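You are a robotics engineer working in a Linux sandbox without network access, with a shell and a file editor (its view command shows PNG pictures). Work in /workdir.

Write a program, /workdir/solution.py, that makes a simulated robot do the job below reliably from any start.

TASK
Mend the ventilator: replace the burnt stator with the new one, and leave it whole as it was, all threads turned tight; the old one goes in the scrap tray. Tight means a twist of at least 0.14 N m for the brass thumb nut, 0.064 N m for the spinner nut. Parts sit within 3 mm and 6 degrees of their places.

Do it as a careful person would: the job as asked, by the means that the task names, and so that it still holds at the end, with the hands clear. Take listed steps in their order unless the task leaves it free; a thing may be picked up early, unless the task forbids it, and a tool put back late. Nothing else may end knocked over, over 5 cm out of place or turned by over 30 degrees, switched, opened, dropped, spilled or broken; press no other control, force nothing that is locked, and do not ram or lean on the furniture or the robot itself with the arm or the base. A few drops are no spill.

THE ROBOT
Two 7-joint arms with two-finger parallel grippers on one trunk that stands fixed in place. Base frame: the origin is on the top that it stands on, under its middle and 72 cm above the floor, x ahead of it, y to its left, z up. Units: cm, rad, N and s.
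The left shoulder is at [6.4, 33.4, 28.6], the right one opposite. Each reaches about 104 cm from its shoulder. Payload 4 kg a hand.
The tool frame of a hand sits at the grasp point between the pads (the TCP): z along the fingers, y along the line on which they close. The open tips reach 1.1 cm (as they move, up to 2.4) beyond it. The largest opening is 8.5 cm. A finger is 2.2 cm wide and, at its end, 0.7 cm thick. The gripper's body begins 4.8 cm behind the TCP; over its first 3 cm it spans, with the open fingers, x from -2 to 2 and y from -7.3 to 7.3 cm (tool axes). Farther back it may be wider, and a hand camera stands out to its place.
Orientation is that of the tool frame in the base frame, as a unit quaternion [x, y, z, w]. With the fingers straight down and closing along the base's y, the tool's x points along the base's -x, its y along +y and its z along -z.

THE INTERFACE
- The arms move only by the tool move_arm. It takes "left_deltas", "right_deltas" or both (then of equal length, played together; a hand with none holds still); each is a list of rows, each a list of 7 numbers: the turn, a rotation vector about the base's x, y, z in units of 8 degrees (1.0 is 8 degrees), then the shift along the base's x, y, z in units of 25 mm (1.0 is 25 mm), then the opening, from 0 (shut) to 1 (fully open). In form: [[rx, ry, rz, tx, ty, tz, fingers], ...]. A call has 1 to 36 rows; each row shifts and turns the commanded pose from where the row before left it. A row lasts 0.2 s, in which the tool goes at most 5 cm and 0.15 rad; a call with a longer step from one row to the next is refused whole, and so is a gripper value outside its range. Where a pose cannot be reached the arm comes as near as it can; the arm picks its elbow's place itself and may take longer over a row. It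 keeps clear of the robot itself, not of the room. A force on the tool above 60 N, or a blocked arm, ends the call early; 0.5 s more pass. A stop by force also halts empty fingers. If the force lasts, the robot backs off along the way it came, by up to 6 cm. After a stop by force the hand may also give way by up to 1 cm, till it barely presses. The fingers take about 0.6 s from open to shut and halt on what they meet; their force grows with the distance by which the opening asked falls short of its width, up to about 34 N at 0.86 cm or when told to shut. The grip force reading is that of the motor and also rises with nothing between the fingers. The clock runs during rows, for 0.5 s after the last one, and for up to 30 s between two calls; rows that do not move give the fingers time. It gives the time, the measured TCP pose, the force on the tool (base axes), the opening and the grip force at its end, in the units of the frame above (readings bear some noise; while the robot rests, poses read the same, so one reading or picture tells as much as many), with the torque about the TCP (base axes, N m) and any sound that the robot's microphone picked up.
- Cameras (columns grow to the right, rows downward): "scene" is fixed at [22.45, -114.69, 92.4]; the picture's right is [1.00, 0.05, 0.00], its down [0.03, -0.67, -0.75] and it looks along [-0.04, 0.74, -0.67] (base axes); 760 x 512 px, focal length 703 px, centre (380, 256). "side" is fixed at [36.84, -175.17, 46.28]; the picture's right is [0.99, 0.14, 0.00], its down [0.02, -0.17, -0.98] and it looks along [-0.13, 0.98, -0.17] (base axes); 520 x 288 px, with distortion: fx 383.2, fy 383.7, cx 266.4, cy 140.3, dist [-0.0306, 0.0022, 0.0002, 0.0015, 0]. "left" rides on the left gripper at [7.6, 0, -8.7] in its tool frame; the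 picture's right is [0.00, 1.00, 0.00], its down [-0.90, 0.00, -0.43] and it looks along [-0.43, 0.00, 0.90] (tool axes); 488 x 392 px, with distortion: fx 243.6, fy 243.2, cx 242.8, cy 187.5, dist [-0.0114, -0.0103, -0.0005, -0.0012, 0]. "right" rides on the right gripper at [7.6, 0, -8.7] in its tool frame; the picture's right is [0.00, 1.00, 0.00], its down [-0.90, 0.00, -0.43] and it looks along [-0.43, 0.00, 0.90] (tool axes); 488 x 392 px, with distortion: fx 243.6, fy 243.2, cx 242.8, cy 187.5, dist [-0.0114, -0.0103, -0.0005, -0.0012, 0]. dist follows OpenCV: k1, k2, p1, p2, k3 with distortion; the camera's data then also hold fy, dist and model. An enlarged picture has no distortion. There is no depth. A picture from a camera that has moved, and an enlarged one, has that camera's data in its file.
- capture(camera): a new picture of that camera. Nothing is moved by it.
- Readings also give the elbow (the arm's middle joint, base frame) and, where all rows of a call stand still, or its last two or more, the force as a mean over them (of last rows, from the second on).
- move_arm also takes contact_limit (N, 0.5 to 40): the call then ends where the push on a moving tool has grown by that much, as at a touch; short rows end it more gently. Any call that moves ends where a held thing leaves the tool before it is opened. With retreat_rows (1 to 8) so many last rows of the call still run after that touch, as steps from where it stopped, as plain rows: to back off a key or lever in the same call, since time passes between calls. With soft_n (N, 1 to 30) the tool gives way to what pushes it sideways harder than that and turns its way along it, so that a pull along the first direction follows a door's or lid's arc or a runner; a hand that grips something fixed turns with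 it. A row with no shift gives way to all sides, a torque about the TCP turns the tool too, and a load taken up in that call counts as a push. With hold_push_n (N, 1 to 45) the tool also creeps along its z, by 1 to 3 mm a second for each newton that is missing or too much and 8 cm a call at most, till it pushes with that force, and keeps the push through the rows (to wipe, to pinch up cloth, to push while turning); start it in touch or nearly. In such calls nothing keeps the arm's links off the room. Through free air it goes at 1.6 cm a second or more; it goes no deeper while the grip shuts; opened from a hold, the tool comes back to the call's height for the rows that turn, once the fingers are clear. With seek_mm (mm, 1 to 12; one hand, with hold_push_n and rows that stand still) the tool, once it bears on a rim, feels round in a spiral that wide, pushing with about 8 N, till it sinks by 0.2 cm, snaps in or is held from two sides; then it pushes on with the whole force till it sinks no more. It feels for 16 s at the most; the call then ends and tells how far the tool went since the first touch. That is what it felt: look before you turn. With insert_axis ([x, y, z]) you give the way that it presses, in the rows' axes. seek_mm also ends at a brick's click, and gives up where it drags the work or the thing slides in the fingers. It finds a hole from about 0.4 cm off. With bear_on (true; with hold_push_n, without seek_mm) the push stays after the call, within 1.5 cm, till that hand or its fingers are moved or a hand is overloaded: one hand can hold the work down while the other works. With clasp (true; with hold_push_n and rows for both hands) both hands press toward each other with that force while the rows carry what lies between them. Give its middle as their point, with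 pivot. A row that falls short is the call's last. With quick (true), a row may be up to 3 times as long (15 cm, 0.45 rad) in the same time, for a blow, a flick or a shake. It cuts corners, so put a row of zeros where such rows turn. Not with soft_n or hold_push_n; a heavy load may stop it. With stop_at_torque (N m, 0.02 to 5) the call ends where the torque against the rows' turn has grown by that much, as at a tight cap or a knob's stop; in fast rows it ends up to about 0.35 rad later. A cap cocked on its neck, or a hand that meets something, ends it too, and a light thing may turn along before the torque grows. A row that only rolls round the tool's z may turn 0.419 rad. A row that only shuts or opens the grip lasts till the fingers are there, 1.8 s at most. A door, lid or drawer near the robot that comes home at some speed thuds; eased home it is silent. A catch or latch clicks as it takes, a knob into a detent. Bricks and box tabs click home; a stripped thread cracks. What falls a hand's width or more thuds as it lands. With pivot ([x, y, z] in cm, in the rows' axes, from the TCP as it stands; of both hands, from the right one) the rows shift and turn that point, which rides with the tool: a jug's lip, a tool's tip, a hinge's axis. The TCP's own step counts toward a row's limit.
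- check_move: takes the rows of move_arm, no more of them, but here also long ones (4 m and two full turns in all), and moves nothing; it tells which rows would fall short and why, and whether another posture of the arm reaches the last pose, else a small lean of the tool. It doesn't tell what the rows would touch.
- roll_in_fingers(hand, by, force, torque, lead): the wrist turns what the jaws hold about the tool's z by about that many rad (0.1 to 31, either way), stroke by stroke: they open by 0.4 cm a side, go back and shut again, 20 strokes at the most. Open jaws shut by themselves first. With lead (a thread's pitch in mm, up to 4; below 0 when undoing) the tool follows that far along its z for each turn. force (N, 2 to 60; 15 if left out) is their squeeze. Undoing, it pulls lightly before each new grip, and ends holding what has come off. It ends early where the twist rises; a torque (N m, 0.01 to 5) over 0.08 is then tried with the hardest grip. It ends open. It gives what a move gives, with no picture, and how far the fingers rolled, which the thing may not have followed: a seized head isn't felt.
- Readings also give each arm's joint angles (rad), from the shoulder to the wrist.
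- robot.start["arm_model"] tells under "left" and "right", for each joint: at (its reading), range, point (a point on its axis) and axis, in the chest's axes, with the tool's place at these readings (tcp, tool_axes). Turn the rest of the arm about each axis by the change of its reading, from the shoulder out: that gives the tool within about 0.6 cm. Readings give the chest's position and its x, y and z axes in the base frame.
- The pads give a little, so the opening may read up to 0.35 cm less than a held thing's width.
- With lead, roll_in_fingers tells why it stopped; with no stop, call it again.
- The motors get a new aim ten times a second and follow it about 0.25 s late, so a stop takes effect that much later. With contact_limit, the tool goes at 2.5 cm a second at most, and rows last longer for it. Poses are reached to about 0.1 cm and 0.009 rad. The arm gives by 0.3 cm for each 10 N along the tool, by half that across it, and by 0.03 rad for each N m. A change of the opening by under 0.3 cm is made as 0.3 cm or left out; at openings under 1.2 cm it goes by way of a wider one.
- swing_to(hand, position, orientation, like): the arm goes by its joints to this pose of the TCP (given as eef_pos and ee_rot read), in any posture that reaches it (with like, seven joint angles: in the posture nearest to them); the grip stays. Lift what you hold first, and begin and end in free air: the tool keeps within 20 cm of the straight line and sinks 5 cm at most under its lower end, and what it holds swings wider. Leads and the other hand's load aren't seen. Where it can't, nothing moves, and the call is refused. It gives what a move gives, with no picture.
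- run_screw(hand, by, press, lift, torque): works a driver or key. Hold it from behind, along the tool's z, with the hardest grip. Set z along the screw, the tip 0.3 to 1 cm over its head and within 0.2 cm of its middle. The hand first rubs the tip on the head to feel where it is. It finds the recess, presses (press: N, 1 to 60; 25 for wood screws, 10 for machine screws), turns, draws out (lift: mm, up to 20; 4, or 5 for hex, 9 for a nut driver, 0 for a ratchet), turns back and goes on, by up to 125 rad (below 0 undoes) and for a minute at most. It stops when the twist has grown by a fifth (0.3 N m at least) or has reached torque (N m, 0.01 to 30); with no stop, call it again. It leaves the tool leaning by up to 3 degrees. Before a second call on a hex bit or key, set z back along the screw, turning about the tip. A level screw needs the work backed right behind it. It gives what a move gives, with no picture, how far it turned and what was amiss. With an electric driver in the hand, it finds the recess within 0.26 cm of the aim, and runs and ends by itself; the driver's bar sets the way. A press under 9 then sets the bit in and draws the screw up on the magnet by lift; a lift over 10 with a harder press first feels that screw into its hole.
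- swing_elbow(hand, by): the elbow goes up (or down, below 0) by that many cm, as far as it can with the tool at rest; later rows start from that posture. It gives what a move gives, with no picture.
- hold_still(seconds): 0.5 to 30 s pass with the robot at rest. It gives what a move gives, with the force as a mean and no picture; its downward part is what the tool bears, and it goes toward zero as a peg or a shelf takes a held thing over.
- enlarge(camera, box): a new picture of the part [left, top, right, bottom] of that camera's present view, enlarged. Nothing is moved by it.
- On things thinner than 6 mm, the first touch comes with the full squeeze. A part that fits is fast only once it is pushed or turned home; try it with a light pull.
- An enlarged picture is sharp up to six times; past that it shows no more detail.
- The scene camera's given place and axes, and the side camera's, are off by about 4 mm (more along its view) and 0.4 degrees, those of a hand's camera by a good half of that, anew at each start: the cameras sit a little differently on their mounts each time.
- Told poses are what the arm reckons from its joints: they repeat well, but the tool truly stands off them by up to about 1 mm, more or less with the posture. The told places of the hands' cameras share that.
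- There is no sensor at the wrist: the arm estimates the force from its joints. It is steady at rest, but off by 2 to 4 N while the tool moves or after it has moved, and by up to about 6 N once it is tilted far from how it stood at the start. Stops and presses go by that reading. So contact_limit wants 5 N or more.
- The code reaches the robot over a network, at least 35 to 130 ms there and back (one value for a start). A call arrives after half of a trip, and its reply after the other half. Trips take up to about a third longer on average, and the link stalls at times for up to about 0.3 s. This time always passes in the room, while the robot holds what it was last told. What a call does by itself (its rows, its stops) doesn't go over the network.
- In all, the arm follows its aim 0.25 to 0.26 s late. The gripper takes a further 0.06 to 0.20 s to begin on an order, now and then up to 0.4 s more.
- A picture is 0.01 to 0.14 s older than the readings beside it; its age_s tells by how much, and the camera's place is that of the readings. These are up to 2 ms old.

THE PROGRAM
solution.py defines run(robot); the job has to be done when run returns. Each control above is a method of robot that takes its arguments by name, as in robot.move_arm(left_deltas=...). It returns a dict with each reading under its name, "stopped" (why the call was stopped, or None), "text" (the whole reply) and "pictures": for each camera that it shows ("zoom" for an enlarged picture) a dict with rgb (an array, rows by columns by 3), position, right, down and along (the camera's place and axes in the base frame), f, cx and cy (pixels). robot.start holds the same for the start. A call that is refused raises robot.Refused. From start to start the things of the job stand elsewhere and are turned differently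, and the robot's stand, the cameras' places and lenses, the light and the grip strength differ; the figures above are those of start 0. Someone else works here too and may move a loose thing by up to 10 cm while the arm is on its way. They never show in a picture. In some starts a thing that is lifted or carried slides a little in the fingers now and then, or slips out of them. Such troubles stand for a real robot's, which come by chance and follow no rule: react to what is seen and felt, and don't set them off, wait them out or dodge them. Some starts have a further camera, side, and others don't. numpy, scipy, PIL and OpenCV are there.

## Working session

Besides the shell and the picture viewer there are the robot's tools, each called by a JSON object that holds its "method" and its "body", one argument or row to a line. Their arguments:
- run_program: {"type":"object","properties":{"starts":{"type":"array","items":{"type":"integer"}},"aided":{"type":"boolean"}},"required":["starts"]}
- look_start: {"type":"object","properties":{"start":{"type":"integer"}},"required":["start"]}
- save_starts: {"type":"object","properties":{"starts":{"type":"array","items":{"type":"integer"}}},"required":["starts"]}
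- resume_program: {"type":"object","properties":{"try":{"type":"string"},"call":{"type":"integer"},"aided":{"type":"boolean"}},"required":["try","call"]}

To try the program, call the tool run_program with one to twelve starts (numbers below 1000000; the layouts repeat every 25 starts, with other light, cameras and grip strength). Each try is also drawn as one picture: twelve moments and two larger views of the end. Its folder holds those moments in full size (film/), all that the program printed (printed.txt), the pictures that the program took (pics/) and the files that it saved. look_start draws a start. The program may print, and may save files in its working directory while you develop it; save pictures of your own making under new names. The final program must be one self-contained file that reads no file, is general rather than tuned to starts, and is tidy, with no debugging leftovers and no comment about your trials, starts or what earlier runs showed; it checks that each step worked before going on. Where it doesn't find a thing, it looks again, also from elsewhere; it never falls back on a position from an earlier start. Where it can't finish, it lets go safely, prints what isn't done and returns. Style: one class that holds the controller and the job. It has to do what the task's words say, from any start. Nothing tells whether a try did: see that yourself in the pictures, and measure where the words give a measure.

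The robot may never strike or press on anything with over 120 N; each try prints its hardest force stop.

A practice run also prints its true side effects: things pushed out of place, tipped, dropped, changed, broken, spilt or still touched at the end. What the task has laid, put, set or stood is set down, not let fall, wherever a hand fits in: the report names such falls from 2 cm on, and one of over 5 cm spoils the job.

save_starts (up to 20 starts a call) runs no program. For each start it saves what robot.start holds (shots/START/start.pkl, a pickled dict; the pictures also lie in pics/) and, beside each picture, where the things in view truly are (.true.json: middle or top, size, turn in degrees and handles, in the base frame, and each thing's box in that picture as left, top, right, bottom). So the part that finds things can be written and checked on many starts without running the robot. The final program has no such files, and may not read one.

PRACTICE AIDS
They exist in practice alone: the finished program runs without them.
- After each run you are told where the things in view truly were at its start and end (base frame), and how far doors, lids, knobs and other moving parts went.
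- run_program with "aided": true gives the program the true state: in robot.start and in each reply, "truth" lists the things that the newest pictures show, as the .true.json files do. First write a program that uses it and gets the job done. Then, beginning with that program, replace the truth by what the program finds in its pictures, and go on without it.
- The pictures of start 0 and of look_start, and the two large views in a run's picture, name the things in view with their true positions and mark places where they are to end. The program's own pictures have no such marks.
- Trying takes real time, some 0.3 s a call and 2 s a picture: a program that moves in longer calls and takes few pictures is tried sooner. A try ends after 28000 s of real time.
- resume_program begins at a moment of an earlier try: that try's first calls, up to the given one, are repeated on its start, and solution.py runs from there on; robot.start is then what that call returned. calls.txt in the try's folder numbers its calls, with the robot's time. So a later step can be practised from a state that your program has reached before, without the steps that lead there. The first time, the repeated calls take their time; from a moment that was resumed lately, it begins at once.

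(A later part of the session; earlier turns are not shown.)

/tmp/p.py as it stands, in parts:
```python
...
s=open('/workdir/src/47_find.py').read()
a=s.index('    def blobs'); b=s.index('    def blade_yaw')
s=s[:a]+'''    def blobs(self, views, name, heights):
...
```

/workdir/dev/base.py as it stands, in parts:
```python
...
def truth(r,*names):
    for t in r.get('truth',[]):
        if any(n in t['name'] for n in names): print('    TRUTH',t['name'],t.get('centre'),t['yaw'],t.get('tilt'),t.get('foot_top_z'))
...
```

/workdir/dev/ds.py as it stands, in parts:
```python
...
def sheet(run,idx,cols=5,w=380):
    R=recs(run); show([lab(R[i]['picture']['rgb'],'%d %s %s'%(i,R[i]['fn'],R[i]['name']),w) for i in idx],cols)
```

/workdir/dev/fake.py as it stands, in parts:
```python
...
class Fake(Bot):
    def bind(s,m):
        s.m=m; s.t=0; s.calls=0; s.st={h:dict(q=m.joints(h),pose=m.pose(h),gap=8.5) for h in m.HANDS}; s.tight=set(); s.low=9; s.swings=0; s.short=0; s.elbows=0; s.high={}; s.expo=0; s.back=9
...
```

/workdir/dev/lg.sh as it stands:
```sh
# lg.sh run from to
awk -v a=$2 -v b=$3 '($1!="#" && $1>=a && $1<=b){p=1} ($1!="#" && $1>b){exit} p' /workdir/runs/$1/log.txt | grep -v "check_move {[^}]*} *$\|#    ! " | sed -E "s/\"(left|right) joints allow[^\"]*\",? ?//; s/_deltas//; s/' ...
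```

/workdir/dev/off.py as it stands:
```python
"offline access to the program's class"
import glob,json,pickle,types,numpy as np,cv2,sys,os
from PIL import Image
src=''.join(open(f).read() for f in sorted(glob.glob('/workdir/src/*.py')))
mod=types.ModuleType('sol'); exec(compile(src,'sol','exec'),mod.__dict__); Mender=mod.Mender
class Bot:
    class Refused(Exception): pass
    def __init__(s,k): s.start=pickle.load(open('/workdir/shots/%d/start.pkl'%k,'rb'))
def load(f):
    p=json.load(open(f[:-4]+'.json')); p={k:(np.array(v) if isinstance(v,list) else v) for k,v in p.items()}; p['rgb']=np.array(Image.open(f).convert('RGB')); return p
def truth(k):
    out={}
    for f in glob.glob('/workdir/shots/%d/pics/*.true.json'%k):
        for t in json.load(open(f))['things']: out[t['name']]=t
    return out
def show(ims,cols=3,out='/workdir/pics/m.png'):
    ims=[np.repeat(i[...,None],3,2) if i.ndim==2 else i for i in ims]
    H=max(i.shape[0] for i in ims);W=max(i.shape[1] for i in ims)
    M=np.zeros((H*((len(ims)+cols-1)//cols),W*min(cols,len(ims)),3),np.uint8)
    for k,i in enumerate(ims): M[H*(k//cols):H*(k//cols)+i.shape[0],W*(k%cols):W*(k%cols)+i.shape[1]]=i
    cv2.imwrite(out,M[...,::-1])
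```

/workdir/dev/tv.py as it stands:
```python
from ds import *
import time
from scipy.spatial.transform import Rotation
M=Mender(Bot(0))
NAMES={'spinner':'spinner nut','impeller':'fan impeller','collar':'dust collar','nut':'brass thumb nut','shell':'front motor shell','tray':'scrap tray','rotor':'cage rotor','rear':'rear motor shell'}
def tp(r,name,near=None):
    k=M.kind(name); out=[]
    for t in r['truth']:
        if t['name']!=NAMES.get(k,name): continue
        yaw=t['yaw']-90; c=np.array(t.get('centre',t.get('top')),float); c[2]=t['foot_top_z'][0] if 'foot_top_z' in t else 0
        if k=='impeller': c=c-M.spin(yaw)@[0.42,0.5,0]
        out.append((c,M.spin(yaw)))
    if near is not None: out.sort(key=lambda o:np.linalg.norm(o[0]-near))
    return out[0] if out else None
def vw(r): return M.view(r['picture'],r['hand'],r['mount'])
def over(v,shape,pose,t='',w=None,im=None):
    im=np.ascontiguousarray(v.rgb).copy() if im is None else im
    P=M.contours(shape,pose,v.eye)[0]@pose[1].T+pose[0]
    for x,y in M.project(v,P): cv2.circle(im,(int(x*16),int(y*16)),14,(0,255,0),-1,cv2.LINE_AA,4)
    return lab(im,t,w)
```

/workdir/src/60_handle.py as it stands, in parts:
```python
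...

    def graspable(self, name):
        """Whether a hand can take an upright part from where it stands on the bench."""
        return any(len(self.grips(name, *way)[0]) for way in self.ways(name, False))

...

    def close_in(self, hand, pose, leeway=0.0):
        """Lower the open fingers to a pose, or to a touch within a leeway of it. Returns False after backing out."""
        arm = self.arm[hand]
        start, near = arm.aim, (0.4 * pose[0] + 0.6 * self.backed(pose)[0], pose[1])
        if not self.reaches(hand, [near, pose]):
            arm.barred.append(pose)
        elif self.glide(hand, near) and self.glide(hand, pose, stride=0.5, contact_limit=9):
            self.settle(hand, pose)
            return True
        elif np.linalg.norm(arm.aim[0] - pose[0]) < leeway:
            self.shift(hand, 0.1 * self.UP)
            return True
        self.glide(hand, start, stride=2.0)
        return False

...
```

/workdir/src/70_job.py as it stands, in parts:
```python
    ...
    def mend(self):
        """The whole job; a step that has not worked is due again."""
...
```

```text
[1354 2183s] swing left
[1356 2185s] ['rear moto [19.2, -15.0, 5.0] y90 t0', 'new stato [19.2, -15.0, 4.3] y-180 t0', 'cage roto [19.2, -15.0, 7.6] y82 t0', 'front mot [19.2, -14.9, 7.0] y90 t0', 'fan impel [19.6, -14.4, 12.1] y87 t0', 'dust coll [19.2, -14.9, 9.5] y139 t0', 'brass thu [22.2, -17.9, 8.3] y-82 t0', 'brass thu [16.3, -12.0, 8.3] y-139 t0', 'spinner n [19.2, -15.0, 15.0] y-167 t0', 'burnt sta [20.8, 14.1, 2.6] y90 t0', 'scrap tra [20.7, 14.0, 0.4] y-90 tNone']
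[1356 2185s] DONE

start 1113: the program ran to its end; ended at 1790 s after 1084 calls; force stops 0; side effects: none; picture: runs/035_start1113/film.png
truly, at the start (base frame, cm): rear motor shell middle [19.2, -15.0, 5.0], turned 90.0 degrees; new stator middle [16.9, -41.5, 2.2], turned 130.0 degrees; cage rotor middle [19.2, -15.0, 7.6], turned 90.0 degrees; front motor shell middle [19.2, -15.0, 7.0], turned 90.0 degrees; fan impeller middle [19.6, -14.5, 12.1], turned 90.0 degrees; dust collar middle [19.2, -15.0, 9.5], turned 90.0 degrees; brass thumb nut middle [22.1, -18.0, 8.3], turned 90.0 degrees; brass thumb nut middle [16.2, -12.1, 8.3], turned 90.0 degrees; spinner nut middle [19.2, -15.0, 15.0], turned 90.0 degrees; burnt stator middle [19.2, -15.0, 4.3], turned 90.0 degrees; scrap tray top [20.7, 14.0, 0.4], turned -90.0 degrees
truly, at the end (base frame, cm): rear motor shell middle [19.2, -15.0, 5.0], turned 90.0 degrees; new stator middle [19.2, -14.9, 4.3], turned 90.0 degrees; cage rotor middle [19.2, -14.9, 7.6], turned 83.0 degrees; front motor shell middle [19.2, -14.9, 7.0], turned 90.0 degrees; fan impeller middle [19.6, -14.4, 12.1], turned 89.0 degrees; dust collar middle [19.2, -14.9, 9.5], turned 87.0 degrees; brass thumb nut middle [22.2, -17.9, 8.3], turned -112.0 degrees; brass thumb nut middle [16.3, -12.0, 8.3], turned -145.0 degrees; spinner nut middle [19.2, -14.9, 15.0], turned -83.0 degrees; burnt stator middle [20.8, 14.0, 2.6], turned 90.0 degrees; scrap tray top [20.7, 14.0, 0.4], turned -90.0 degrees
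[890 1509s]    inspect collar True 0.76 [22.48, -28.02, 0.0] err [-0.02, -0.02, 0.0]  tilt 0  rec 98
[899 1520s] insert left 299.86
[905 1525s]    held collar True 0.51 moved [-0.01, 0.02, -0.0] tilt 0.0 err [0.04, 0.01, -0.06]  tilt 0 rec 99
[915 1538s]    inspect collar True 0.65 [19.23, -14.94, 8.8] err [0.03, 0.06, -0.0]  tilt 0 built rec 100
[915 1538s] install impeller
[924 1550s] swing left
[931 1559s]    seat impeller 0.4 ('err', [-0.01, 0.04]) 38.7 ['rear moto [19.2, -15.0, 5.0] y89 t0', 'cage roto [19.2, -15.0, 7.6] y132 t0']
[931 1559s] take impeller right 0 27.64
[939 1567s]    inspect impeller True 0.7 [21.01, -61.08, 0.0] err [0.06, 0.05, 0.0] 0.5 tilt 0  rec 103
[948 1578s] insert right 38.75
[956 1587s]    held impeller True 0.45 moved [0.0, -0.06, 0.0] tilt 0.0 err [0.1, 0.11, 0.05] 0.7 tilt 0 rec 104
[965 1598s]    inspect impeller True 0.65 [19.22, -14.92, 10.4] err [0.04, 0.03, -0.0] 0.5 tilt 0 built rec 106
[965 1598s] install spinner
[978 1613s]    seat spinner 0.64 ('err', [0.01, 0.09]) -0.1 ['rear moto [19.2, -15.0, 5.0] y89 t0', 'cage roto [19.2, -15.0, 7.6] y132 t0']
[978 1613s] take spinner left 0 59.63
[982 1617s]    inspect spinner True 0.4 [16.49, 2.01, 0.0] err [-0.01, 0.01, 0.0]  tilt 0  rec 108
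[991 1627s] insert left 59.86
[997 1633s]    held spinner True 0.36 moved [-0.04, -0.06, 0.0] tilt 0.3 err [-0.04, -0.07, -0.06]  tilt 0 rec 109
[1009 1644s]    inspect spinner True 0.4 [19.18, -14.96, 14.04] err [-0.02, 0.04, -0.06]  tilt 0 built rec 111
[1009 1644s] screw_on spinner
[1016 1653s]    inspect spinner True 0.43 [19.17, -14.9, 14.04] err [-0.03, 0.1, -0.06]  tilt 0 built rec 113
[1020 1659s] bar_blades ('spinner', 288, 0, 120)
[1023 1665s] wind ('spinner', 288, 0, 120) -2.5 0.4
[1032 1703s] tighten ('spinner', 288, 0, 120)
[1038 1737s] comes_off ('spinner', 288, 0, 120)
[1043 1743s]     comes_off -> False
[1072 1771s] centred; first 0 ['cage roto [19.2, -14.9, 7.6] y83 t0', 'fan impel [19.6, -14.4, 12.1] y89 t0']
[1074 1776s] withdraw
[1082 1788s] swing left
[1084 1790s] ['rear moto [19.2, -15.0, 5.0] y90 t0', 'new stato [19.2, -14.9, 4.3] y90 t0', 'cage roto [19.2, -14.9, 7.6] y83 t0', 'front mot [19.2, -14.9, 7.0] y90 t0', 'fan impel [19.6, -14.4, 12.1] y89 t0', 'dust coll [19.2, -14.9, 9.5] y87 t0', 'brass thu [22.2, -17.9, 8.3] y-112 t0', 'brass thu [16.3, -12.0, 8.3] y-145 t0', 'spinner n [19.2, -14.9, 15.0] y-83 t0', 'burnt sta [20.8, 14.0, 2.6] y90 t0', 'scrap tra [20.7, 14.0, 0.4] y-90 tNone']
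[1084 1790s] DONE

start 1119: the program ran to its end; ended at 1836 s after 1041 calls; force stops 0; side effects: none; picture: runs/035_start1119/film.png
truly, at the start (base frame, cm): rear motor shell middle [19.2, 25.0, 5.0], turned 90.0 degrees; new stator middle [0.5, 16.2, 2.2], turned -58.0 degrees; cage rotor middle [19.2, 25.0, 7.6], turned 90.0 degrees; front motor shell middle [19.2, 25.0, 7.0], turned 90.0 degrees; fan impeller middle [19.6, 25.5, 12.1], turned 90.0 degrees; dust collar middle [19.2, 25.0, 9.5], turned 90.0 degrees; brass thumb nut middle [22.2, 22.0, 8.3], turned 90.0 degrees; brass thumb nut middle [16.3, 27.9, 8.3], turned 90.0 degrees; spinner nut middle [19.2, 25.0, 15.0], turned 90.0 degrees; burnt stator middle [19.2, 25.0, 4.3], turned 90.0 degrees; scrap tray top [20.7, 54.0, 0.4], turned -90.0 degrees
truly, at the end (base frame, cm): rear motor shell middle [19.1, 25.0, 5.0], turned 90.0 degrees; new stator middle [19.1, 25.0, 4.3], turned 0.0 degrees; cage rotor middle [19.1, 25.0, 7.6], turned 86.0 degrees; front motor shell middle [19.1, 24.9, 7.0], turned 90.0 degrees; fan impeller middle [19.5, 25.4, 12.1], turned 87.0 degrees; dust collar middle [19.1, 25.0, 9.5], turned 91.0 degrees; brass thumb nut middle [22.1, 22.0, 8.3], turned -144.0 degrees; brass thumb nut middle [16.2, 27.9, 8.3], turned 179.0 degrees; spinner nut middle [19.1, 25.0, 15.0], turned -161.0 degrees; burnt stator middle [20.5, 54.0, 2.6], turned 90.0 degrees; scrap tray top [20.7, 54.0, 0.4], turned -90.0 degrees; scrap tray middle [20.7, 54.0, 1.3], turned 90.0 degrees
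 90.02
[869 1577s]    inspect collar True 0.73 [16.59, 14.23, 0.0] err [-0.11, 0.03, 0.0]  tilt 0  rec 98
[876 1586s] insert right 59.96
[882 1591s]    held collar True 0.44 moved [-0.09, -0.04, 0.0] tilt 0.3 err [-0.14, 0.01, -0.06]  tilt 0 rec 99
[892 1605s]    inspect collar True 0.63 [19.09, 24.96, 8.8] err [-0.11, 0.06, -0.0]  tilt 0 built rec 100
[892 1605s] install impeller
[898 1611s]    seat impeller 0.48 ('err', [-0.1, 0.06]) 32.3 ['rear moto [19.2, 24.9, 5.0] y90 t0', 'cage roto [19.2, 24.9, 7.6] y127 t0']
[898 1611s] take impeller right 0 351.86
[905 1618s]    inspect impeller True 0.7 [24.06, 3.69, 0.0] err [-0.03, 0.0, 0.0] 1.0 tilt 0  rec 103
[911 1628s] insert right 362.32
[920 1636s]    held impeller True 0.53 moved [-0.02, 0.04, -0.0] tilt 0.2 err [-0.01, 0.07, -0.03] 0.5 tilt 0 rec 104
[929 1648s]    inspect impeller True 0.69 [19.11, 24.99, 10.4] err [0.0, 0.04, -0.0] -0.0 tilt 0 built rec 106
[929 1648s] install spinner
[937 1659s]    seat spinner 0.62 ('err', [-0.11, 0.05]) -0.0 ['rear moto [19.2, 24.9, 5.0] y90 t0', 'cage roto [19.2, 24.9, 7.6] y127 t0']
[937 1659s] take spinner right 0 210.1
[942 1664s]    inspect spinner True 0.44 [9.04, 11.06, 0.0] err [-0.06, -0.04, 0.0]  tilt 0  rec 108
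[949 1674s] insert right 569.96
[958 1682s]    held spinner True 0.4 moved [0.05, -0.02, -0.0] tilt 0.1 err [0.02, -0.06, -0.04]  tilt 0 rec 109
[967 1691s]    inspect spinner True 0.45 [19.1, 24.93, 14.04] err [-0.0, 0.03, -0.06]  tilt 0 built rec 111
[967 1691s] screw_on spinner
[977 1703s]    inspect spinner True 0.45 [19.02, 25.0, 14.04] err [-0.08, 0.1, -0.06]  tilt 0 built rec 113
[980 1708s] bar_blades ('spinner', 24, 0, 120)
[983 1716s] wind ('spinner', 24, 0, 120) -2.5 0.4
[992 1756s] tighten ('spinner', 24, 0, 120)
[996 1782s] comes_off ('spinner', 24, 0, 120)
[1001 1788s]     comes_off -> False
[1030 1818s] centred; first 0 ['cage roto [19.1, 25.0, 7.6] y86 t0', 'fan impel [19.5, 25.4, 12.1] y87 t0']
[1032 1822s] withdraw
[1039 1834s] swing right
[1041 1836s] ['rear moto [19.1, 25.0, 5.0] y90 t0', 'new stato [19.1, 25.0, 4.3] y0 t0', 'cage roto [19.1, 25.0, 7.6] y86 t0', 'front mot [19.1, 24.9, 7.0] y90 t0', 'fan impel [19.5, 25.4, 12.1] y87 t0', 'dust coll [19.1, 25.0, 9.5] y91 t0', 'brass thu [22.1, 22.0, 8.3] y-144 t0', 'brass thu [16.2, 27.9, 8.3] y179 t0', 'spinner n [19.1, 25.0, 15.0] y-161 t0', 'burnt sta [20.5, 54.0, 2.6] y90 t0', 'scrap tra [20.7, 54.0, 0.4] y-90 tNone', 'scrap tra [20.7, 54.0, 1.3] y90 t0']
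[1041 1836s] DONE

start 1124: the program ran to its end; ended at 1728 s after 993 calls; force stops 0; side effects: none; picture: runs/035_start1124/film.png
truly, at the start (base frame, cm): rear motor shell middle [19.2, 25.0, 5.0], turned 90.0 degrees; new stator middle [4.3, 10.7, 2.2], turned 82.0 degrees; cage rotor middle [19.2, 25.0, 7.6], turned 90.0 degrees; front motor shell middle [19.2, 25.0, 7.0], turned 90.0 degrees; fan impeller middle [19.6, 25.5, 12.1], turned 90.0 degrees; dust collar middle [19.2, 25.0, 9.5], turned 90.0 degrees; brass thumb nut middle [22.2, 22.0, 8.3], turned 90.0 degrees; spinner nut middle [19.2, 25.0, 15.0], turned 90.0 degrees; burnt stator middle [19.2, 25.0, 4.3], turned 90.0 degrees; scrap tray top [20.7, 54.0, 0.4], turned -90.0 degrees; scrap tray middle [20.7, 54.0, 1.3], turned 90.0 degrees
truly, at the end (base frame, cm): rear motor shell middle [19.1, 25.0, 5.0], turned 90.0 degrees; new stator middle [19.1, 25.0, 4.3], turned 90.0 degrees; cage rotor middle [19.2, 25.0, 7.6], turned 88.0 degrees; front motor shell middle [19.1, 25.0, 7.0], turned 90.0 degrees; fan impeller middle [19.6, 25.4, 12.1], turned 88.0 degrees; dust collar middle [19.1, 25.0, 9.5], turned 29.0 degrees; brass thumb nut middle [22.1, 22.1, 8.3], turned -90.0 degrees; brass thumb nut middle [16.2, 28.0, 8.3], turned -153.0 degrees; spinner nut middle [19.2, 25.0, 15.0], turned -157.0 degrees; burnt stator middle [20.5, 54.0, 2.6], turned 90.0 degrees; scrap tray top [20.7, 54.0, 0.4], turned -90.0 degrees; scrap tray middle [20.7, 54.0, 1.3], turned 90.0 degrees
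ler True 0.51 moved [-0.01, 0.06, 0.0] tilt 0.3 err [-0.0, 0.04, -0.03] 0.6 tilt 0 rec 84
[840 1496s]    inspect impeller True 0.69 [19.14, 25.05, 10.4] err [0.01, 0.1, 0.0] 0.1 tilt 0 built rec 86
[840 1496s] install spinner
[845 1501s]    seat spinner 0.69 ('err', [-0.06, 0.06]) -0.1 ['rear moto [19.2, 25.0, 5.0] y90 t0', 'cage roto [19.1, 25.0, 7.6] y129 t0']
[845 1501s] take spinner right 0 -60.14
[853 1509s]    inspect spinner True 0.49 [1.52, 21.57, 0.0] err [-0.08, 0.07, 0.0]  tilt 0  rec 88
[859 1518s] insert right 299.93
[861 1519s] unwind right
[861 1519s]     unwind -> False
[861 1519s]    BLOCKED right [19.1, 25.1, 17.9] -60
[861 1519s] put_aside right
[861 1519s] set_down right [16.5, 9.5, 0.0] -60.14
[873 1534s]    held spinner True 0.39 moved [0.01, 0.07, 0.0] tilt 0.3 err [-0.07, 0.14, -0.04]  tilt 0 rec 89
[879 1543s]    inspect spinner True 0.47 [16.46, 9.55, 0.0] err [-0.04, 0.05, 0.0]  tilt 0  rec 90
[879 1543s] install spinner
[887 1550s]    seat spinner 0.71 ('err', [-0.08, 0.04]) -0.1 ['rear moto [19.2, 25.0, 5.0] y90 t0', 'cage roto [19.1, 25.0, 7.6] y129 t0']
[887 1550s] take spinner right 0 -60.14
[894 1556s]    inspect spinner True 0.48 [16.45, 9.56, 0.0] err [-0.05, 0.06, 0.0]  tilt 0  rec 92
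[901 1566s] insert right 329.93
[908 1573s]    held spinner True 0.43 moved [-0.02, -0.01, 0.0] tilt 0.2 err [-0.03, 0.09, -0.07]  tilt 0 rec 93
[918 1584s]    inspect spinner True 0.42 [19.12, 25.13, 14.04] err [0.02, 0.13, -0.06]  tilt 0 built rec 95
[918 1584s] screw_on spinner
[924 1589s]    inspect spinner True 0.42 [19.1, 25.05, 14.04] err [-0.0, 0.05, -0.06]  tilt 0 built rec 97
[930 1597s] bar_blades ('spinner', 24, 0, 120)
[934 1605s] wind ('spinner', 24, 0, 120) -2.5 0.4
[943 1645s] tighten ('spinner', 24, 0, 120)
[947 1671s] comes_off ('spinner', 24, 0, 120)
[952 1678s]     comes_off -> False
[982 1710s] centred; first 0 ['cage roto [19.2, 25.0, 7.6] y88 t0', 'fan impel [19.6, 25.4, 12.1] y88 t0']
[984 1715s] withdraw
[991 1726s] swing right
[993 1728s] ['rear moto [19.1, 25.0, 5.0] y90 t0', 'new stato [19.1, 25.0, 4.3] y90 t0', 'cage roto [19.2, 25.0, 7.6] y88 t0', 'front mot [19.1, 25.0, 7.0] y90 t0', 'fan impel [19.6, 25.4, 12.1] y88 t0', 'dust coll [19.1, 25.0, 9.5] y29 t0', 'brass thu [22.1, 22.1, 8.3] y-90 t0', 'brass thu [16.2, 28.0, 8.3] y-153 t0', 'spinner n [19.2, 25.0, 15.0] y-157 t0', 'burnt sta [20.5, 54.0, 2.6] y90 t0', 'scrap tra [20.7, 54.0, 0.4] y-90 tNone', 'scrap tra [20.7, 54.0, 1.3] y90 t0']
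[993 1728s] DONE
```

```bash
cd /workdir; for r in runs/035_*; do echo "== $r"; grep -n "False\|lose \|LOST\|BLOCKED\|failed\|  ! \|examined\|stand_up" $r/printed.txt | grep -v "comes_off\|force changed\|try " | cut -c1-190; done; grep -c " ok " /tmp/stress.txt; grep "FAIL" /tmp/stress.txt
```

```text
== runs/035_start1101
== runs/035_start1102
75:[490 798s]    ! move_arm ['stopped in row 5 (right hand): the held thing left the tool; the commanded pose is now the measured one']
76:[490 798s] lose burnt stator
77:[493 800s] LOST burnt stator ['burnt sta [19.2, -15.0, 4.3] y90 t0']
84:[554 874s]    examined burnt stator True ([19.24, -15.04, 4.3], 0, 0.49) built TRUE ['burnt sta [19.2, -15.0, 4.3] y90 t0'] rec 59
== runs/035_start1103
56:[394 678s]    ! move_arm ['stopped in row 5 (right hand): the held thing left the tool; the commanded pose is now the measured one']
57:[394 678s] lose second nut
58:[397 681s] LOST second nut ['brass thu [9.0, 20.0, 0.9] y-99 t0', 'brass thu [0.3, 30.5, 1.1] y-175 t90']
64:[450 729s]    examined second nut True ([0.13, 30.43, 1.33], 89, None) lost TRUE ['brass thu [9.0, 20.0, 0.9] y-99 t0', 'brass thu [0.3, 30.5, 1.1] y-175 t90'] rec 51
80:    s.robot.capture(camera='scene'); s.robot.say('LOST',name,[brief(t) for t in s.robot.truth if t['name']==NAMES.get(s.kind(name),name)]); return super().regain(name)
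== runs/035_start1104
59:[436 749s]    ! move_arm ['stopped in row 5 (left hand): the held thing left the tool; the commanded pose is now the measured one']
60:[436 749s] lose second nut
61:[439 752s] LOST second nut ['brass thu [13.5, -22.1, 0.9] y-64 t0', 'brass thu [11.2, -7.0, 8.9] y-83 t0']
67:[483 806s]    examined second nut True ([11.17, -7.05, 8.9], 0, 0.55) built TRUE ['brass thu [13.5, -22.1, 0.9] y-64 t0', 'brass thu [11.2, -7.0, 8.9] y-83 t0'] rec 51
103:[643 1066s]    ! move_arm ['stopped in row 4 (left hand): the held thing left the tool; the commanded pose is now the measured one']
104:[643 1066s] lose new stator
105:[646 1069s] LOST new stator ['new stato [-0.1, -12.8, 2.2] y66 t0']
111:[698 1134s]    examined new stator True ([-0.11, -12.78, 2.15], 0, 0.67) stands TRUE ['new stato [-0.1, -12.8, 2.2] y66 t0'] rec 78
130:[795 1262s]    ! move_arm ['stopped in row 4 (left hand): the held thing left the tool; the commanded pose is now the measured one']
131:[795 1262s] lose second nut
132:[798 1264s] LOST second nut ['brass thu [13.5, -22.1, 0.9] y-64 t0', 'brass thu [6.0, -20.6, 0.9] y-64 t0']
138:[840 1318s]     unwind -> False
139:[840 1318s]    BLOCKED left [5.8, -20.6, 16.9] 20
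141:[854 1328s]     unwind -> False
142:[854 1328s]    BLOCKED left [5.8, -20.6, 16.9] 200
144:[868 1342s]    examined second nut True ([5.97, -20.57, 0.9], 0, 0.65) stands TRUE ['brass thu [13.5, -22.1, 0.9] y-64 t0', 'brass thu [6.0, -20.6, 0.9] y-64 t0'] rec 96
== runs/035_start1105
106:[656 1075s]    pinch failed
107:[656 1075s] lose first nut
108:[656 1075s]     take -> False
109:[657 1075s] LOST first nut ['brass thu [9.3, -4.4, 0.9] y-89 t0', 'brass thu [16.2, -22.1, 8.3] y-121 t0']
115:[702 1128s]    examined first nut True ([9.17, -4.43, 0.9], 0, 0.6) stands TRUE ['brass thu [9.3, -4.4, 0.9] y-89 t0', 'brass thu [16.2, -22.1, 8.3] y-121 t0'] rec 77
122:[719 1156s]    held first nut False 0.6 moved [0.34, 0.12, -0.35] tilt 8.6 err [0.27, 0.15, -0.38]  tilt 0 rec 79
123:[719 1156s] lose first nut
124:[723 1164s] lose first nut
125:[724 1164s] LOST first nut ['brass thu [5.8, -19.1, 0.9] y-29 t0', 'brass thu [16.2, -22.1, 8.3] y-121 t0']
131:[796 1245s]    examined first nut True ([5.72, -19.03, 0.9], 0, 0.58) stands TRUE ['brass thu [5.8, -19.1, 0.9] y-29 t0', 'brass thu [16.2, -22.1, 8.3] y-121 t0'] rec 91
== runs/035_start1106
88:[570 930s]    pinch failed
89:[570 930s] lose shell
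90:[570 930s]     take -> False
91:[571 930s] LOST shell ['front mot [2.9, 13.6, 1.8] y60 t0']
97:[620 983s]    examined shell True ([2.86, 13.7, 1.8], 0, 0.71) stands TRUE ['front mot [2.9, 13.6, 1.8] y60 t0'] rec 68
== runs/035_start1108
== runs/035_start1109
== runs/035_start1110
29:[240 368s]    ! move_arm ['stopped in row 3 (right hand): the held thing left the tool; the commanded pose is now the measured one']
30:[240 368s] lose impeller
31:[243 371s] LOST impeller ['fan impel [7.6, -21.7, 1.9] y72 t5']
38:[305 437s]    examined impeller True ([6.93, -22.19, 1.7], 0, 0.6) stands TRUE ['fan impel [7.6, -21.7, 1.9] y72 t5'] rec 39
44:[331 468s]    held collar False 0.62 moved [-0.04, 0.08, -0.85] tilt 1.1 err [-0.08, -0.01, -0.16]  tilt 0 rec 41
45:[331 468s] lose collar
46:[335 475s] lose collar
47:[336 475s] LOST collar ['dust coll [21.1, -2.6, 0.7] y90 t0']
53:[383 531s]    examined collar True ([21.02, -2.62, 0.7], 0, 0.72) stands TRUE ['dust coll [21.1, -2.6, 0.7] y90 t0'] rec 53
82:[542 865s]    ! move_arm ['stopped in row 8 (left hand): the held thing left the tool; the commanded pose is now the measured one']
83:[542 865s] lose shell
84:[545 868s] LOST shell ['front mot [28.9, -27.5, 1.8] y88 t0']
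91:[592 923s]    examined shell True ([28.86, -27.49, 1.8], 0, 0.71) stands TRUE ['front mot [28.9, -27.5, 1.8] y88 t0'] rec 75
112:[703 1125s]    pinch failed
113:[703 1125s] lose shell
114:[703 1125s]     take -> False
115:[704 1125s] LOST shell ['front mot [27.5, -30.2, 1.8] y86 t0']
122:[752 1182s]    examined shell True ([27.47, -30.18, 1.8], 0, 0.72) stands TRUE ['front mot [27.5, -30.2, 1.8] y86 t0'] rec 99
128:[778 1248s]    ! move_arm ['stopped in row 5 (left hand): the held thing left the tool; the commanded pose is now the measured one']
129:[778 1248s] lose shell
130:[781 1250s] LOST shell ['front mot [27.4, -30.4, 1.8] y85 t0']
137:[828 1308s]    examined shell True ([27.33, -30.37, 1.8], 0, 0.73) stands TRUE ['front mot [27.4, -30.4, 1.8] y85 t0'] rec 113
184:[1085 1774s]    ! move_arm ['stopped in row 10 (left hand): the held thing left the tool; the commanded pose is now the measured one']
185:[1087 1775s] lose impeller
186:[1090 1778s] LOST impeller ['fan impel [15.2, -14.7, 13.8] y62 t42']
192:[1138 1835s]    examined impeller True ([14.62, -15.07, 13.96], 42, None) lost TRUE ['fan impel [15.2, -14.7, 13.8] y62 t42'] rec 146
193:[1138 1835s] stand_up impeller left yaw 330.0 lean 30 -> -11 left 0 width 3.96 rating -4.4 to [25.5, 42.5, 0.0] 240.0
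196:[1158 1899s] lose impeller
197:[1162 1907s] lose impeller
198:[1163 1907s] LOST impeller ['fan impel [26.0, 42.0, 1.7] y-20 t0']
204:[1205 1957s]    examined impeller True ([25.65, 42.53, 1.7], 0, 0.66) stands TRUE ['fan impel [26.0, 42.0, 1.7] y-20 t0'] rec 158
== runs/035_start1113
27:[235 359s]    ! move_arm ['stopped in row 6 (right hand): the held thing left the tool; the commanded pose is now the measured one']
28:[235 359s] lose impeller
29:[238 361s] LOST impeller ['fan impel [19.3, -14.3, 12.1] y117 t0']
35:[294 426s]    examined impeller True ([19.17, -14.91, 12.1], 0, 0.62) built TRUE ['fan impel [19.3, -14.3, 12.1] y117 t0'] rec 39
102:[644 1056s]    ! move_arm ['stopped in row 4 (left hand): the held thing left the tool; the commanded pose is now the measured one']
103:[644 1056s] lose shell
104:[647 1059s] LOST shell ['front mot [4.3, -17.2, 1.8] y73 t0']
110:[705 1127s]    examined shell True ([4.33, -17.15, 1.8], 0, 0.72) stands TRUE ['front mot [4.3, -17.2, 1.8] y73 t0'] rec 82
== runs/035_start1119
65:[422 737s]     unwind -> False
66:[422 737s]    BLOCKED right [-6.0, 27.5, 9.4] 105
70:[422 737s]     unwind -> False
71:[422 737s]    BLOCKED right [-6.0, 27.5, 9.4] 106
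74:[428 774s]    held shell False 0.57 moved [-0.1, -0.04, -0.75] tilt 0.1 err [-0.12, 0.07, -0.05] 0.4 tilt 0 rec 43
75:[428 774s] lose shell
76:[432 782s] lose shell
77:[433 782s] LOST shell ['front mot [27.1, -14.4, 1.8] y90 t0']
83:[474 830s]    examined shell True ([27.06, -14.42, 1.8], 0, 0.73) stands TRUE ['front mot [27.1, -14.4, 1.8] y90 t0'] rec 55
115:[626 1098s]    ! move_arm ['stopped in row 4 (right hand): the held thing left the tool; the commanded pose is now the measured one']
116:[626 1098s] lose shell
117:[629 1100s] LOST shell ['front mot [27.1, -13.5, 1.8] y92 t0']
123:[670 1149s]    examined shell True ([27.02, -13.44, 1.8], 0, 0.72) stands TRUE ['front mot [27.1, -13.5, 1.8] y92 t0'] rec 82
== runs/035_start1124
117:[698 1253s]    inspect first nut False 0.74 [15.02, 14.08, 0.0] err [0.02, 0.08, 0.0]  tilt 0  rec 69
119:[702 1256s]     take -> False
153:[861 1519s]     unwind -> False
154:[861 1519s]    BLOCKED right [19.1, 25.1, 17.9] -60
87
63 [19.2, -15.0] [16.9, -41.5] -> FAIL RuntimeError('the step regain (spinner) fails again and again') t 1202 calls 744 expo 256 {'impel': 18} cpu 54 takes 45 impr0(-7,20)e33 shel0(0,-16)e33 buror:r-60 newor:r-60 MOVEDsec(9,-2) MOVEDfir(3,-5) LOSTfir LOSTfir MOVEDcol(27,-2) MOVEDspi(18,-26) LOSTspi LOSTspi LOSTspi LOSTspi LOSTsp
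78 [19.2, 25.0] [1.8, 12.5] -> FAIL RuntimeError('the step regain (second nut) fails again and again') t 915 calls 543 expo 242 {'spinn': 22} cpu 39 takes 41 impr0(24,5)e9 stroke(-45,6,84) sher0(25,-13)e8 buror:l-60 ROOMcol MOVEDcol(7,11) ROOMcol newor:r MOVEDnew(5,8) newor:r newor:l-60 MOVEDsec(12,41) LOSTsec LOSTsec LOSTsec LO
81 [19.2, 25.0] [17.4, 8.5] -> FAIL RuntimeError('the step regain (spinner) fails again and again') t 1150 calls 671 expo 249 {} cpu 35 takes 47 impr0(1,18)e32 colr0(27,14)e6 stroke(-45,6,84) sher0(21,-10)e12 buror:l-60 newor:l-60 MOVEDnew(23,8) newor:l-60 stroke(-45,6,84) MOVEDfir(17,2) MOVEDcol(28,22) MOVEDimp(0,14) MOVEDspi(7
82 [14.2, -10.0] [2.8, -21.0] -> FAIL RuntimeError('no hand can get at the second nut') t 729 calls 430 expo 169 {} cpu 21 takes 14 impr0(16,-59)e12 shel0(21,-31)e7 buror:r-60 newor:l-47 MOVEDsec(5,-5) LOSTsec
85 [19.2, -15.0] [10.3, -43.9] -> FAIL RuntimeError('the step regain (spinner) fails again and again') t 1179 calls 707 expo 297 {'new s': 17} cpu 32 takes 40 impr0(21,-62)e12 shel0(0,-16)e33 buror:r-60 newor:r-60 MOVEDnew(3,-42) newor:r-60 MOVEDcol(4,-15) MOVEDspi(15,-31) LOSTspi LOSTspi LOSTspi LOSTspi LOSTspi LOSTspi LOSTspi 
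95 [19.2, -25.0] [22.1, -51.2] -> FAIL RuntimeError('the step regain (second nut) fails again and again') t 855 calls 514 expo 212 {} cpu 34 takes 32 imper:l-18 impl-18(22,24)e11 shel0(4,-19)e29 buror:r-60 newor:r-60 MOVEDsec(7,-2) LOSTsec LOSTsec LOSTsec LOSTsec LOSTsec LOSTsec LOSTsec LOSTsec LOSTsec
101 [14.2, -10.0] [5.0, -21.4] -> FAIL RuntimeError('no hand can get at the spinner') t 1084 calls 654 expo 263 {} cpu 45 takes 28 impr0(16,-59)e12 shel0(19,-31)e9 buror:r-60 newor:r-47 MOVEDshe(21,-38) shel-22(19,-31)e9 MOVEDsec(23,-26) MOVEDfir(4,-19) MOVEDimp(22,-64) MOVEDspi(-7,-7) LOSTspi
108 [14.2, -10.0] [18.9, -30.2] -> FAIL RuntimeError('the step regain (collar) fails again and again') t 1112 calls 647 expo 242 {'new s': 17} cpu 47 takes 39 spil0(21,6)e7 impr0(16,-59)e12 shel0(0,-14)e28 buror:r-60 newor:r-60 MOVEDsec(2,-16) MOVEDfir(2,-20) MOVEDcol(11,0) LOSTcol LOSTcol LOSTcol LOSTcol LOSTcol LOSTcol LOSTcol
110 [19.2, -15.0] [10.3, -43.9] -> FAIL RuntimeError('the step regain (spinner) fails again and again') t 1153 calls 693 expo 267 {} cpu 40 takes 38 impr0(21,-62)e12 shel0(0,-16)e33 buror:r-60 newor:r-60 MOVEDcol(10,-14) MOVEDspi(12,-28) LOSTspi LOSTspi LOSTspi LOSTspi LOSTspi LOSTspi LOSTspi LOSTspi LOSTspi
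127 [19.2, -15.0] [17.6, -30.2] -> FAIL RuntimeError('the step regain (collar) fails again and again') t 1043 calls 617 expo 191 {} cpu 30 takes 36 impr0(21,-56)e12 shel0(0,-16)e33 buror:r-60 newor:r-60 MOVEDnew(22,-33) newor:r-60 MOVEDcol(8,1) LOSTcol LOSTcol LOSTcol LOSTcol LOSTcol LOSTcol LOSTcol LOSTcol LOSTcol
132 [14.2, -10.0] [2.8, -21.0] -> FAIL RuntimeError('the step regain (collar) fails again and again') t 1131 calls 682 expo 344 {'new s': 22} cpu 35 takes 40 impr0(16,-59)e12 shel0(21,-31)e7 buror:r-60 newor:l-47 MOVEDnew(-2,-25) LOSTnew LOSTnew newor:l-47 MOVEDfir(24,-22) MOVEDcol(14,0) LOSTcol LOSTcol LOSTcol LOSTcol LOSTcol L
145 [19.2, -25.0] [22.1, -51.2] -> FAIL RuntimeError('the step regain (second nut) fails again and again') t 856 calls 517 expo 211 {} cpu 36 takes 34 imper:l-18 impl-18(22,24)e11 shel0(4,-19)e29 buror:r-60 newor:r-60 MOVEDshe(3,-10) MOVEDsec(6,-4) LOSTsec LOSTsec LOSTsec LOSTsec LOSTsec LOSTsec LOSTsec LOSTsec LOSTsec
149 [19.2, 25.0] [4.3, 10.7] -> FAIL RuntimeError('the step regain (shell) fails again and again') t 852 calls 493 expo 193 {} cpu 28 takes 34 impr0(24,3)e9 stroke(-45,6,84) sher0(-1,23)e35 buror:l-60 newor:r MOVEDnew(9,5) newor:l-47 MOVEDshe(-4,31) LOSTshe LOSTshe LOSTshe LOSTshe LOSTshe LOSTshe LOSTshe LOSTshe LOSTshe
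```

```bash
cd /workdir/dev; cat > t36.py <<'E'
from fake import *
class T(Dry):
    on=False
for n in ('take','pinch','close_in','stand_up','park','install','lose','put_aside','set_down','graspable'):
    def w(s,*a,_f=getattr(T,n),_n=n,**k):
        if _n=='lose': s.on=True; 
        try: r=_f(s,*a,**k)
        except Exception as e:
            if s.on: s.out.append('%s!%s'%(_n,type(e).__name__))
            raise
        if s.on: s.out.append('%s(%s)=%s'%(_n,a[0] if _n!='stand_up' else (a[1].hand,a[1].yaw,round(a[1].lean),a[1].width,round(a[1].rating,1)),r))
        return r
    setattr(T,n,w)
for k in map(int,sys.argv[1:]):
    b=Fake(k%25); m=T(b); b.bind(m); m.T=truth(k%25); m.takes=[]; m.moved=set(); m.rng=np.random.default_rng(k); m.out=[]
    try: m.mend()
    except RuntimeError as e: print(k,e,m.lost,[m.things[n][0].round(1) for n in m.lost]); print('   ',' '.join(m.out[-12:]).replace('np.float64',''))
E
(python3 t36.py 63 78 95 > /tmp/a.txt & python3 t36.py 108 149 85 > /tmp/b.txt; wait); cat /tmp/a.txt /tmp/b.txt
```

```text
  calib views right 7;  calib views left 11;63 the step regain (spinner) fails again and again ['spinner'] [array([ 18.3, -26.7,   0. ])]
    lose(spinner)=None take(spinner)=False park(spinner)=None install(spinner)=None graspable(spinner)=True graspable(spinner)=True close_in(right)=True pinch(right)=False lose(spinner)=None take(spinner)=False park(spinner)=None install(spinner)=None
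  calib views left 7;  calib views right 11;78 the step regain (second nut) fails again and again ['second nut'] [array([12.2, 41.9,  0. ])]
    lose(second nut)=None take(second nut)=False park(second nut)=None install(second nut)=None graspable(second nut)=True graspable(second nut)=True close_in(right)=True pinch(right)=False lose(second nut)=None take(second nut)=False park(second nut)=None install(second nut)=None
  calib views right 7;  calib views left 11;95 the step regain (second nut) fails again and again ['second nut'] [array([ 7.3, -2.6,  0. ])]
    lose(second nut)=None take(second nut)=False park(second nut)=None install(second nut)=None graspable(second nut)=True graspable(second nut)=True close_in(left)=True pinch(left)=False lose(second nut)=None take(second nut)=False park(second nut)=None install(second nut)=None
  calib views right 7;  calib views left 11;108 the step regain (collar) fails again and again ['collar'] [array([11.9, -0.2,  0. ])]
    lose(collar)=None take(collar)=False park(collar)=None install(collar)=None graspable(collar)=True graspable(collar)=True close_in(right)=True pinch(right)=False lose(collar)=None take(collar)=False park(collar)=None install(collar)=None
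  calib views left 7;  calib views right 11;149 the step regain (shell) fails again and again ['shell'] [array([-4.5, 32. ,  0. ])]
    lose(shell)=None take(shell)=False park(shell)=None install(shell)=None graspable(shell)=True graspable(shell)=True close_in(right)=True pinch(right)=False lose(shell)=None take(shell)=False park(shell)=None install(shell)=None
  calib views right 7;  calib views left 11;85 the step regain (spinner) fails again and again ['spinner'] [array([ 15. , -31.4,   0. ])]
    lose(spinner)=None take(spinner)=False park(spinner)=None install(spinner)=None graspable(spinner)=True graspable(spinner)=True close_in(right)=True pinch(right)=False lose(spinner)=None take(spinner)=False park(spinner)=None install(spinner)=None
```

```bash
cd /workdir/dev; python3 - <<'E'
from tv import *
sheet('035_start1103',[40,41,42,43,44,45,46,47,48,49,50,51],4,400)
print(M.arm['left'].points, M.arm['left'].range)
E
sed -n 128,152p ../src/20_arm.py; sh lg.sh 035_start1103 384 397 260
```

```text
[[ 5.99 33.01 15.75]
 [ 6.34 33.42 28.58]
 [15.25 26.55 46.37]
 [23.32 18.73 64.17]
 [38.18  4.51 67.63]
 [45.93 -2.49 69.38]
 [45.92 -2.48 52.63]] [[-3.05433  3.05433]
 [-2.19911  2.19911]
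 [-3.05433  3.05433]
 [ 0.03491  2.53073]
 [-3.05433  3.05433]
 [-2.04204  2.04204]
 [-3.05433  3.05433]]
        wrists = self.wrists(hand, places, turns)
        seeds = np.tile([0.0, 0.45, 0.0, 1.7, 0.0, 1.0, 0.0], (len(places), 1))
        seeds[:, 0] = np.arctan2(wrists[:, 1], wrists[:, 0]) * np.sign(self.arm[hand].axes[0, 2])
        _, turn, _, axes = self.chain(hand, seeds)
        swivel = Rotation.from_matrix(turns @ turn.transpose(0, 2, 1)).as_quat(canonical=True)
        seeds[:, 6] = np.clip(2 * np.arctan2((swivel[:, :3] * axes[:, 6]).sum(1), swivel[:, 3]), -3, 3)
        q, reached = self.solve(hand, places, turns, seeds)
        wound = np.flatnonzero(np.abs(q[:, 6]) > 2.99)
        if len(wound):
            seeds = q[wound] * [1, 1, 1, 1, 1, 1, -1]
            other, found = self.solve(hand, places[wound], turns[wound], seeds)
            better = found & (~reached[wound] | (np.abs(other[:, 2]) < np.abs(q[wound, 2])))
            q[wound[better]], reached[wound[better]] = other[better], True
        return q, reached

    def body(self, hand, q, gap):
        """Spheres round the hand and round the links, for a batch of postures."""
        half, tip = gap / 2, self.tip(gap)
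        side = [(0, half + 0.4, tip - 1.1, 1.1), (0, half + 0.7, tip - 2.9, 1.3),
                (0, half + 1.5, tip - 4.9, 1.9), (0, 3.7 + 0.42 * half, tip - 7.4, 1.7),
                (0, 5.0 + 0.22 * half, -9.0, 1.7), (6.0, 2.6, -15.6, 2.6)]
        balls = np.array(side + [(x, -y, z, r) for x, y, z, r in side]
                         + [(0, 0, -7.4, 2.8), (0, 0, -11, 4.0), (8.3, 0, -10.1, 2.1), (-4.3, 0, -11, 1.9),
                            (0, 0, -15, 4.2), (0, 0, -19, 4.4), (0, 0, -23, 4.4), (0, 0, -27, 4.8)])
        place, turn, points, _ = self.chain(hand, q)
384 665.7 enlarge {camera: right,box: [200,125,281,190]} [6.00 times; it has an f,cx and cy of its own]
#    inspect second nut True 0.48 [16.19,27.98,8.0] err [-0.11,0.08,0.0]  tilt 0 built rec 39
386 666.9 move_arm {right: 2} p[16.57,27.54,17.6] yaw-45 F[0.2,0.1,0.3] T[0.0,0.05,0.02] gap3.57 gf0 q[1.48,0.79,0.26,1.12,-0.29,1.21,-1.99] 
387 670.2 move_arm {right: 14,contact_limit: 9} p[16.48,27.71,11.07] yaw-45 F[-0.4,-0.4,-0.4] T[0.04,0.05,0.01] gap3.57 gf0 q[1.48,0.86,0.24,1.2,-0.31,1.06,-1.96] 
388 671.0 move_arm {right: 1} p[16.38,27.82,11.17] yaw-45 F[-0.2,-0.7,0.0] T[0.09,0.07,0.03] gap3.57 gf0 q[1.48,0.86,0.24,1.19,-0.3,1.07,-1.96] 
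389 671.7 move_arm {right: 1} p[16.39,27.82,11.15] yaw-45 F[-0.3,-0.7,0.0] T[0.09,0.06,0.02] gap3.57 gf0 q[1.48,0.86,0.24,1.19,-0.3,1.07,-1.96] 
390 672.5 move_arm {right: 1} p[16.24,27.82,11.26] yaw-45 F[0.5,-0.7,1.2] T[0.05,0.1,-0.02] gap3.57 gf0 q[1.48,0.86,0.24,1.19,-0.3,1.07,-1.96] 
391 673.6 move_arm {right: 1} p[16.25,27.84,11.27] yaw-45 F[1.2,0.1,1.6] T[0.05,0.18,-0.04] gap2.16 gf38 q[1.48,0.86,0.24,1.19,-0.3,1.07,-1.96] 
392 674.9 move_arm {right: 1} p[16.25,27.84,11.26] yaw-45 F[1.1,-0.5,1.5] T[0.04,0.19,-0.04] gap2.16 gf21 q[1.48,0.86,0.24,1.19,-0.3,1.07,-1.96] 
393 676.4 move_arm {right: 4} p[16.26,27.82,12.41] yaw-45 F[-0.9,-0.8,-0.7] T[0.07,-0.07,-0.1] gap2.16 gf20 q[1.48,0.84,0.24,1.18,-0.3,1.09,-1.97] 
394 678.2 move_arm {right: 5} p[16.22,27.83,18.49] yaw-45 F[-1.0,0.0,-1.4] T[-0.03,-0.07,0.01] gap1.80 gf0 q[1.48,0.78,0.26,1.09,-0.28,1.24,-2.0] [stopped in row 5 (right hand): the held thing left the tool; the commanded pose is now the measured one]
# lose second nut
395 679.2 move_arm {right: 1} p[16.22,27.83,18.49] yaw-45 F[-1.1,0.0,-1.4] T[-0.02,-0.08,0.0] gap3.60 gf0 q[1.48,0.78,0.26,1.09,-0.28,1.24,-2.0] 
396 680.7 move_arm {right: 4} p[16.28,27.79,24.49] yaw-45 F[-2.1,1.2,-0.1] T[-0.18,-0.17,-0.09] gap3.60 gf0 q[1.47,0.75,0.26,0.97,-0.27,1.4,-2.03] 
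397 680.7 capture {camera: scene} [taken]
# LOST second nut [brass thu [9.0,20.0,0.9] y-99 t0,brass thu [0.3,30.5,1.1] y-175 t90]
# regain second nut
# search second nut
```

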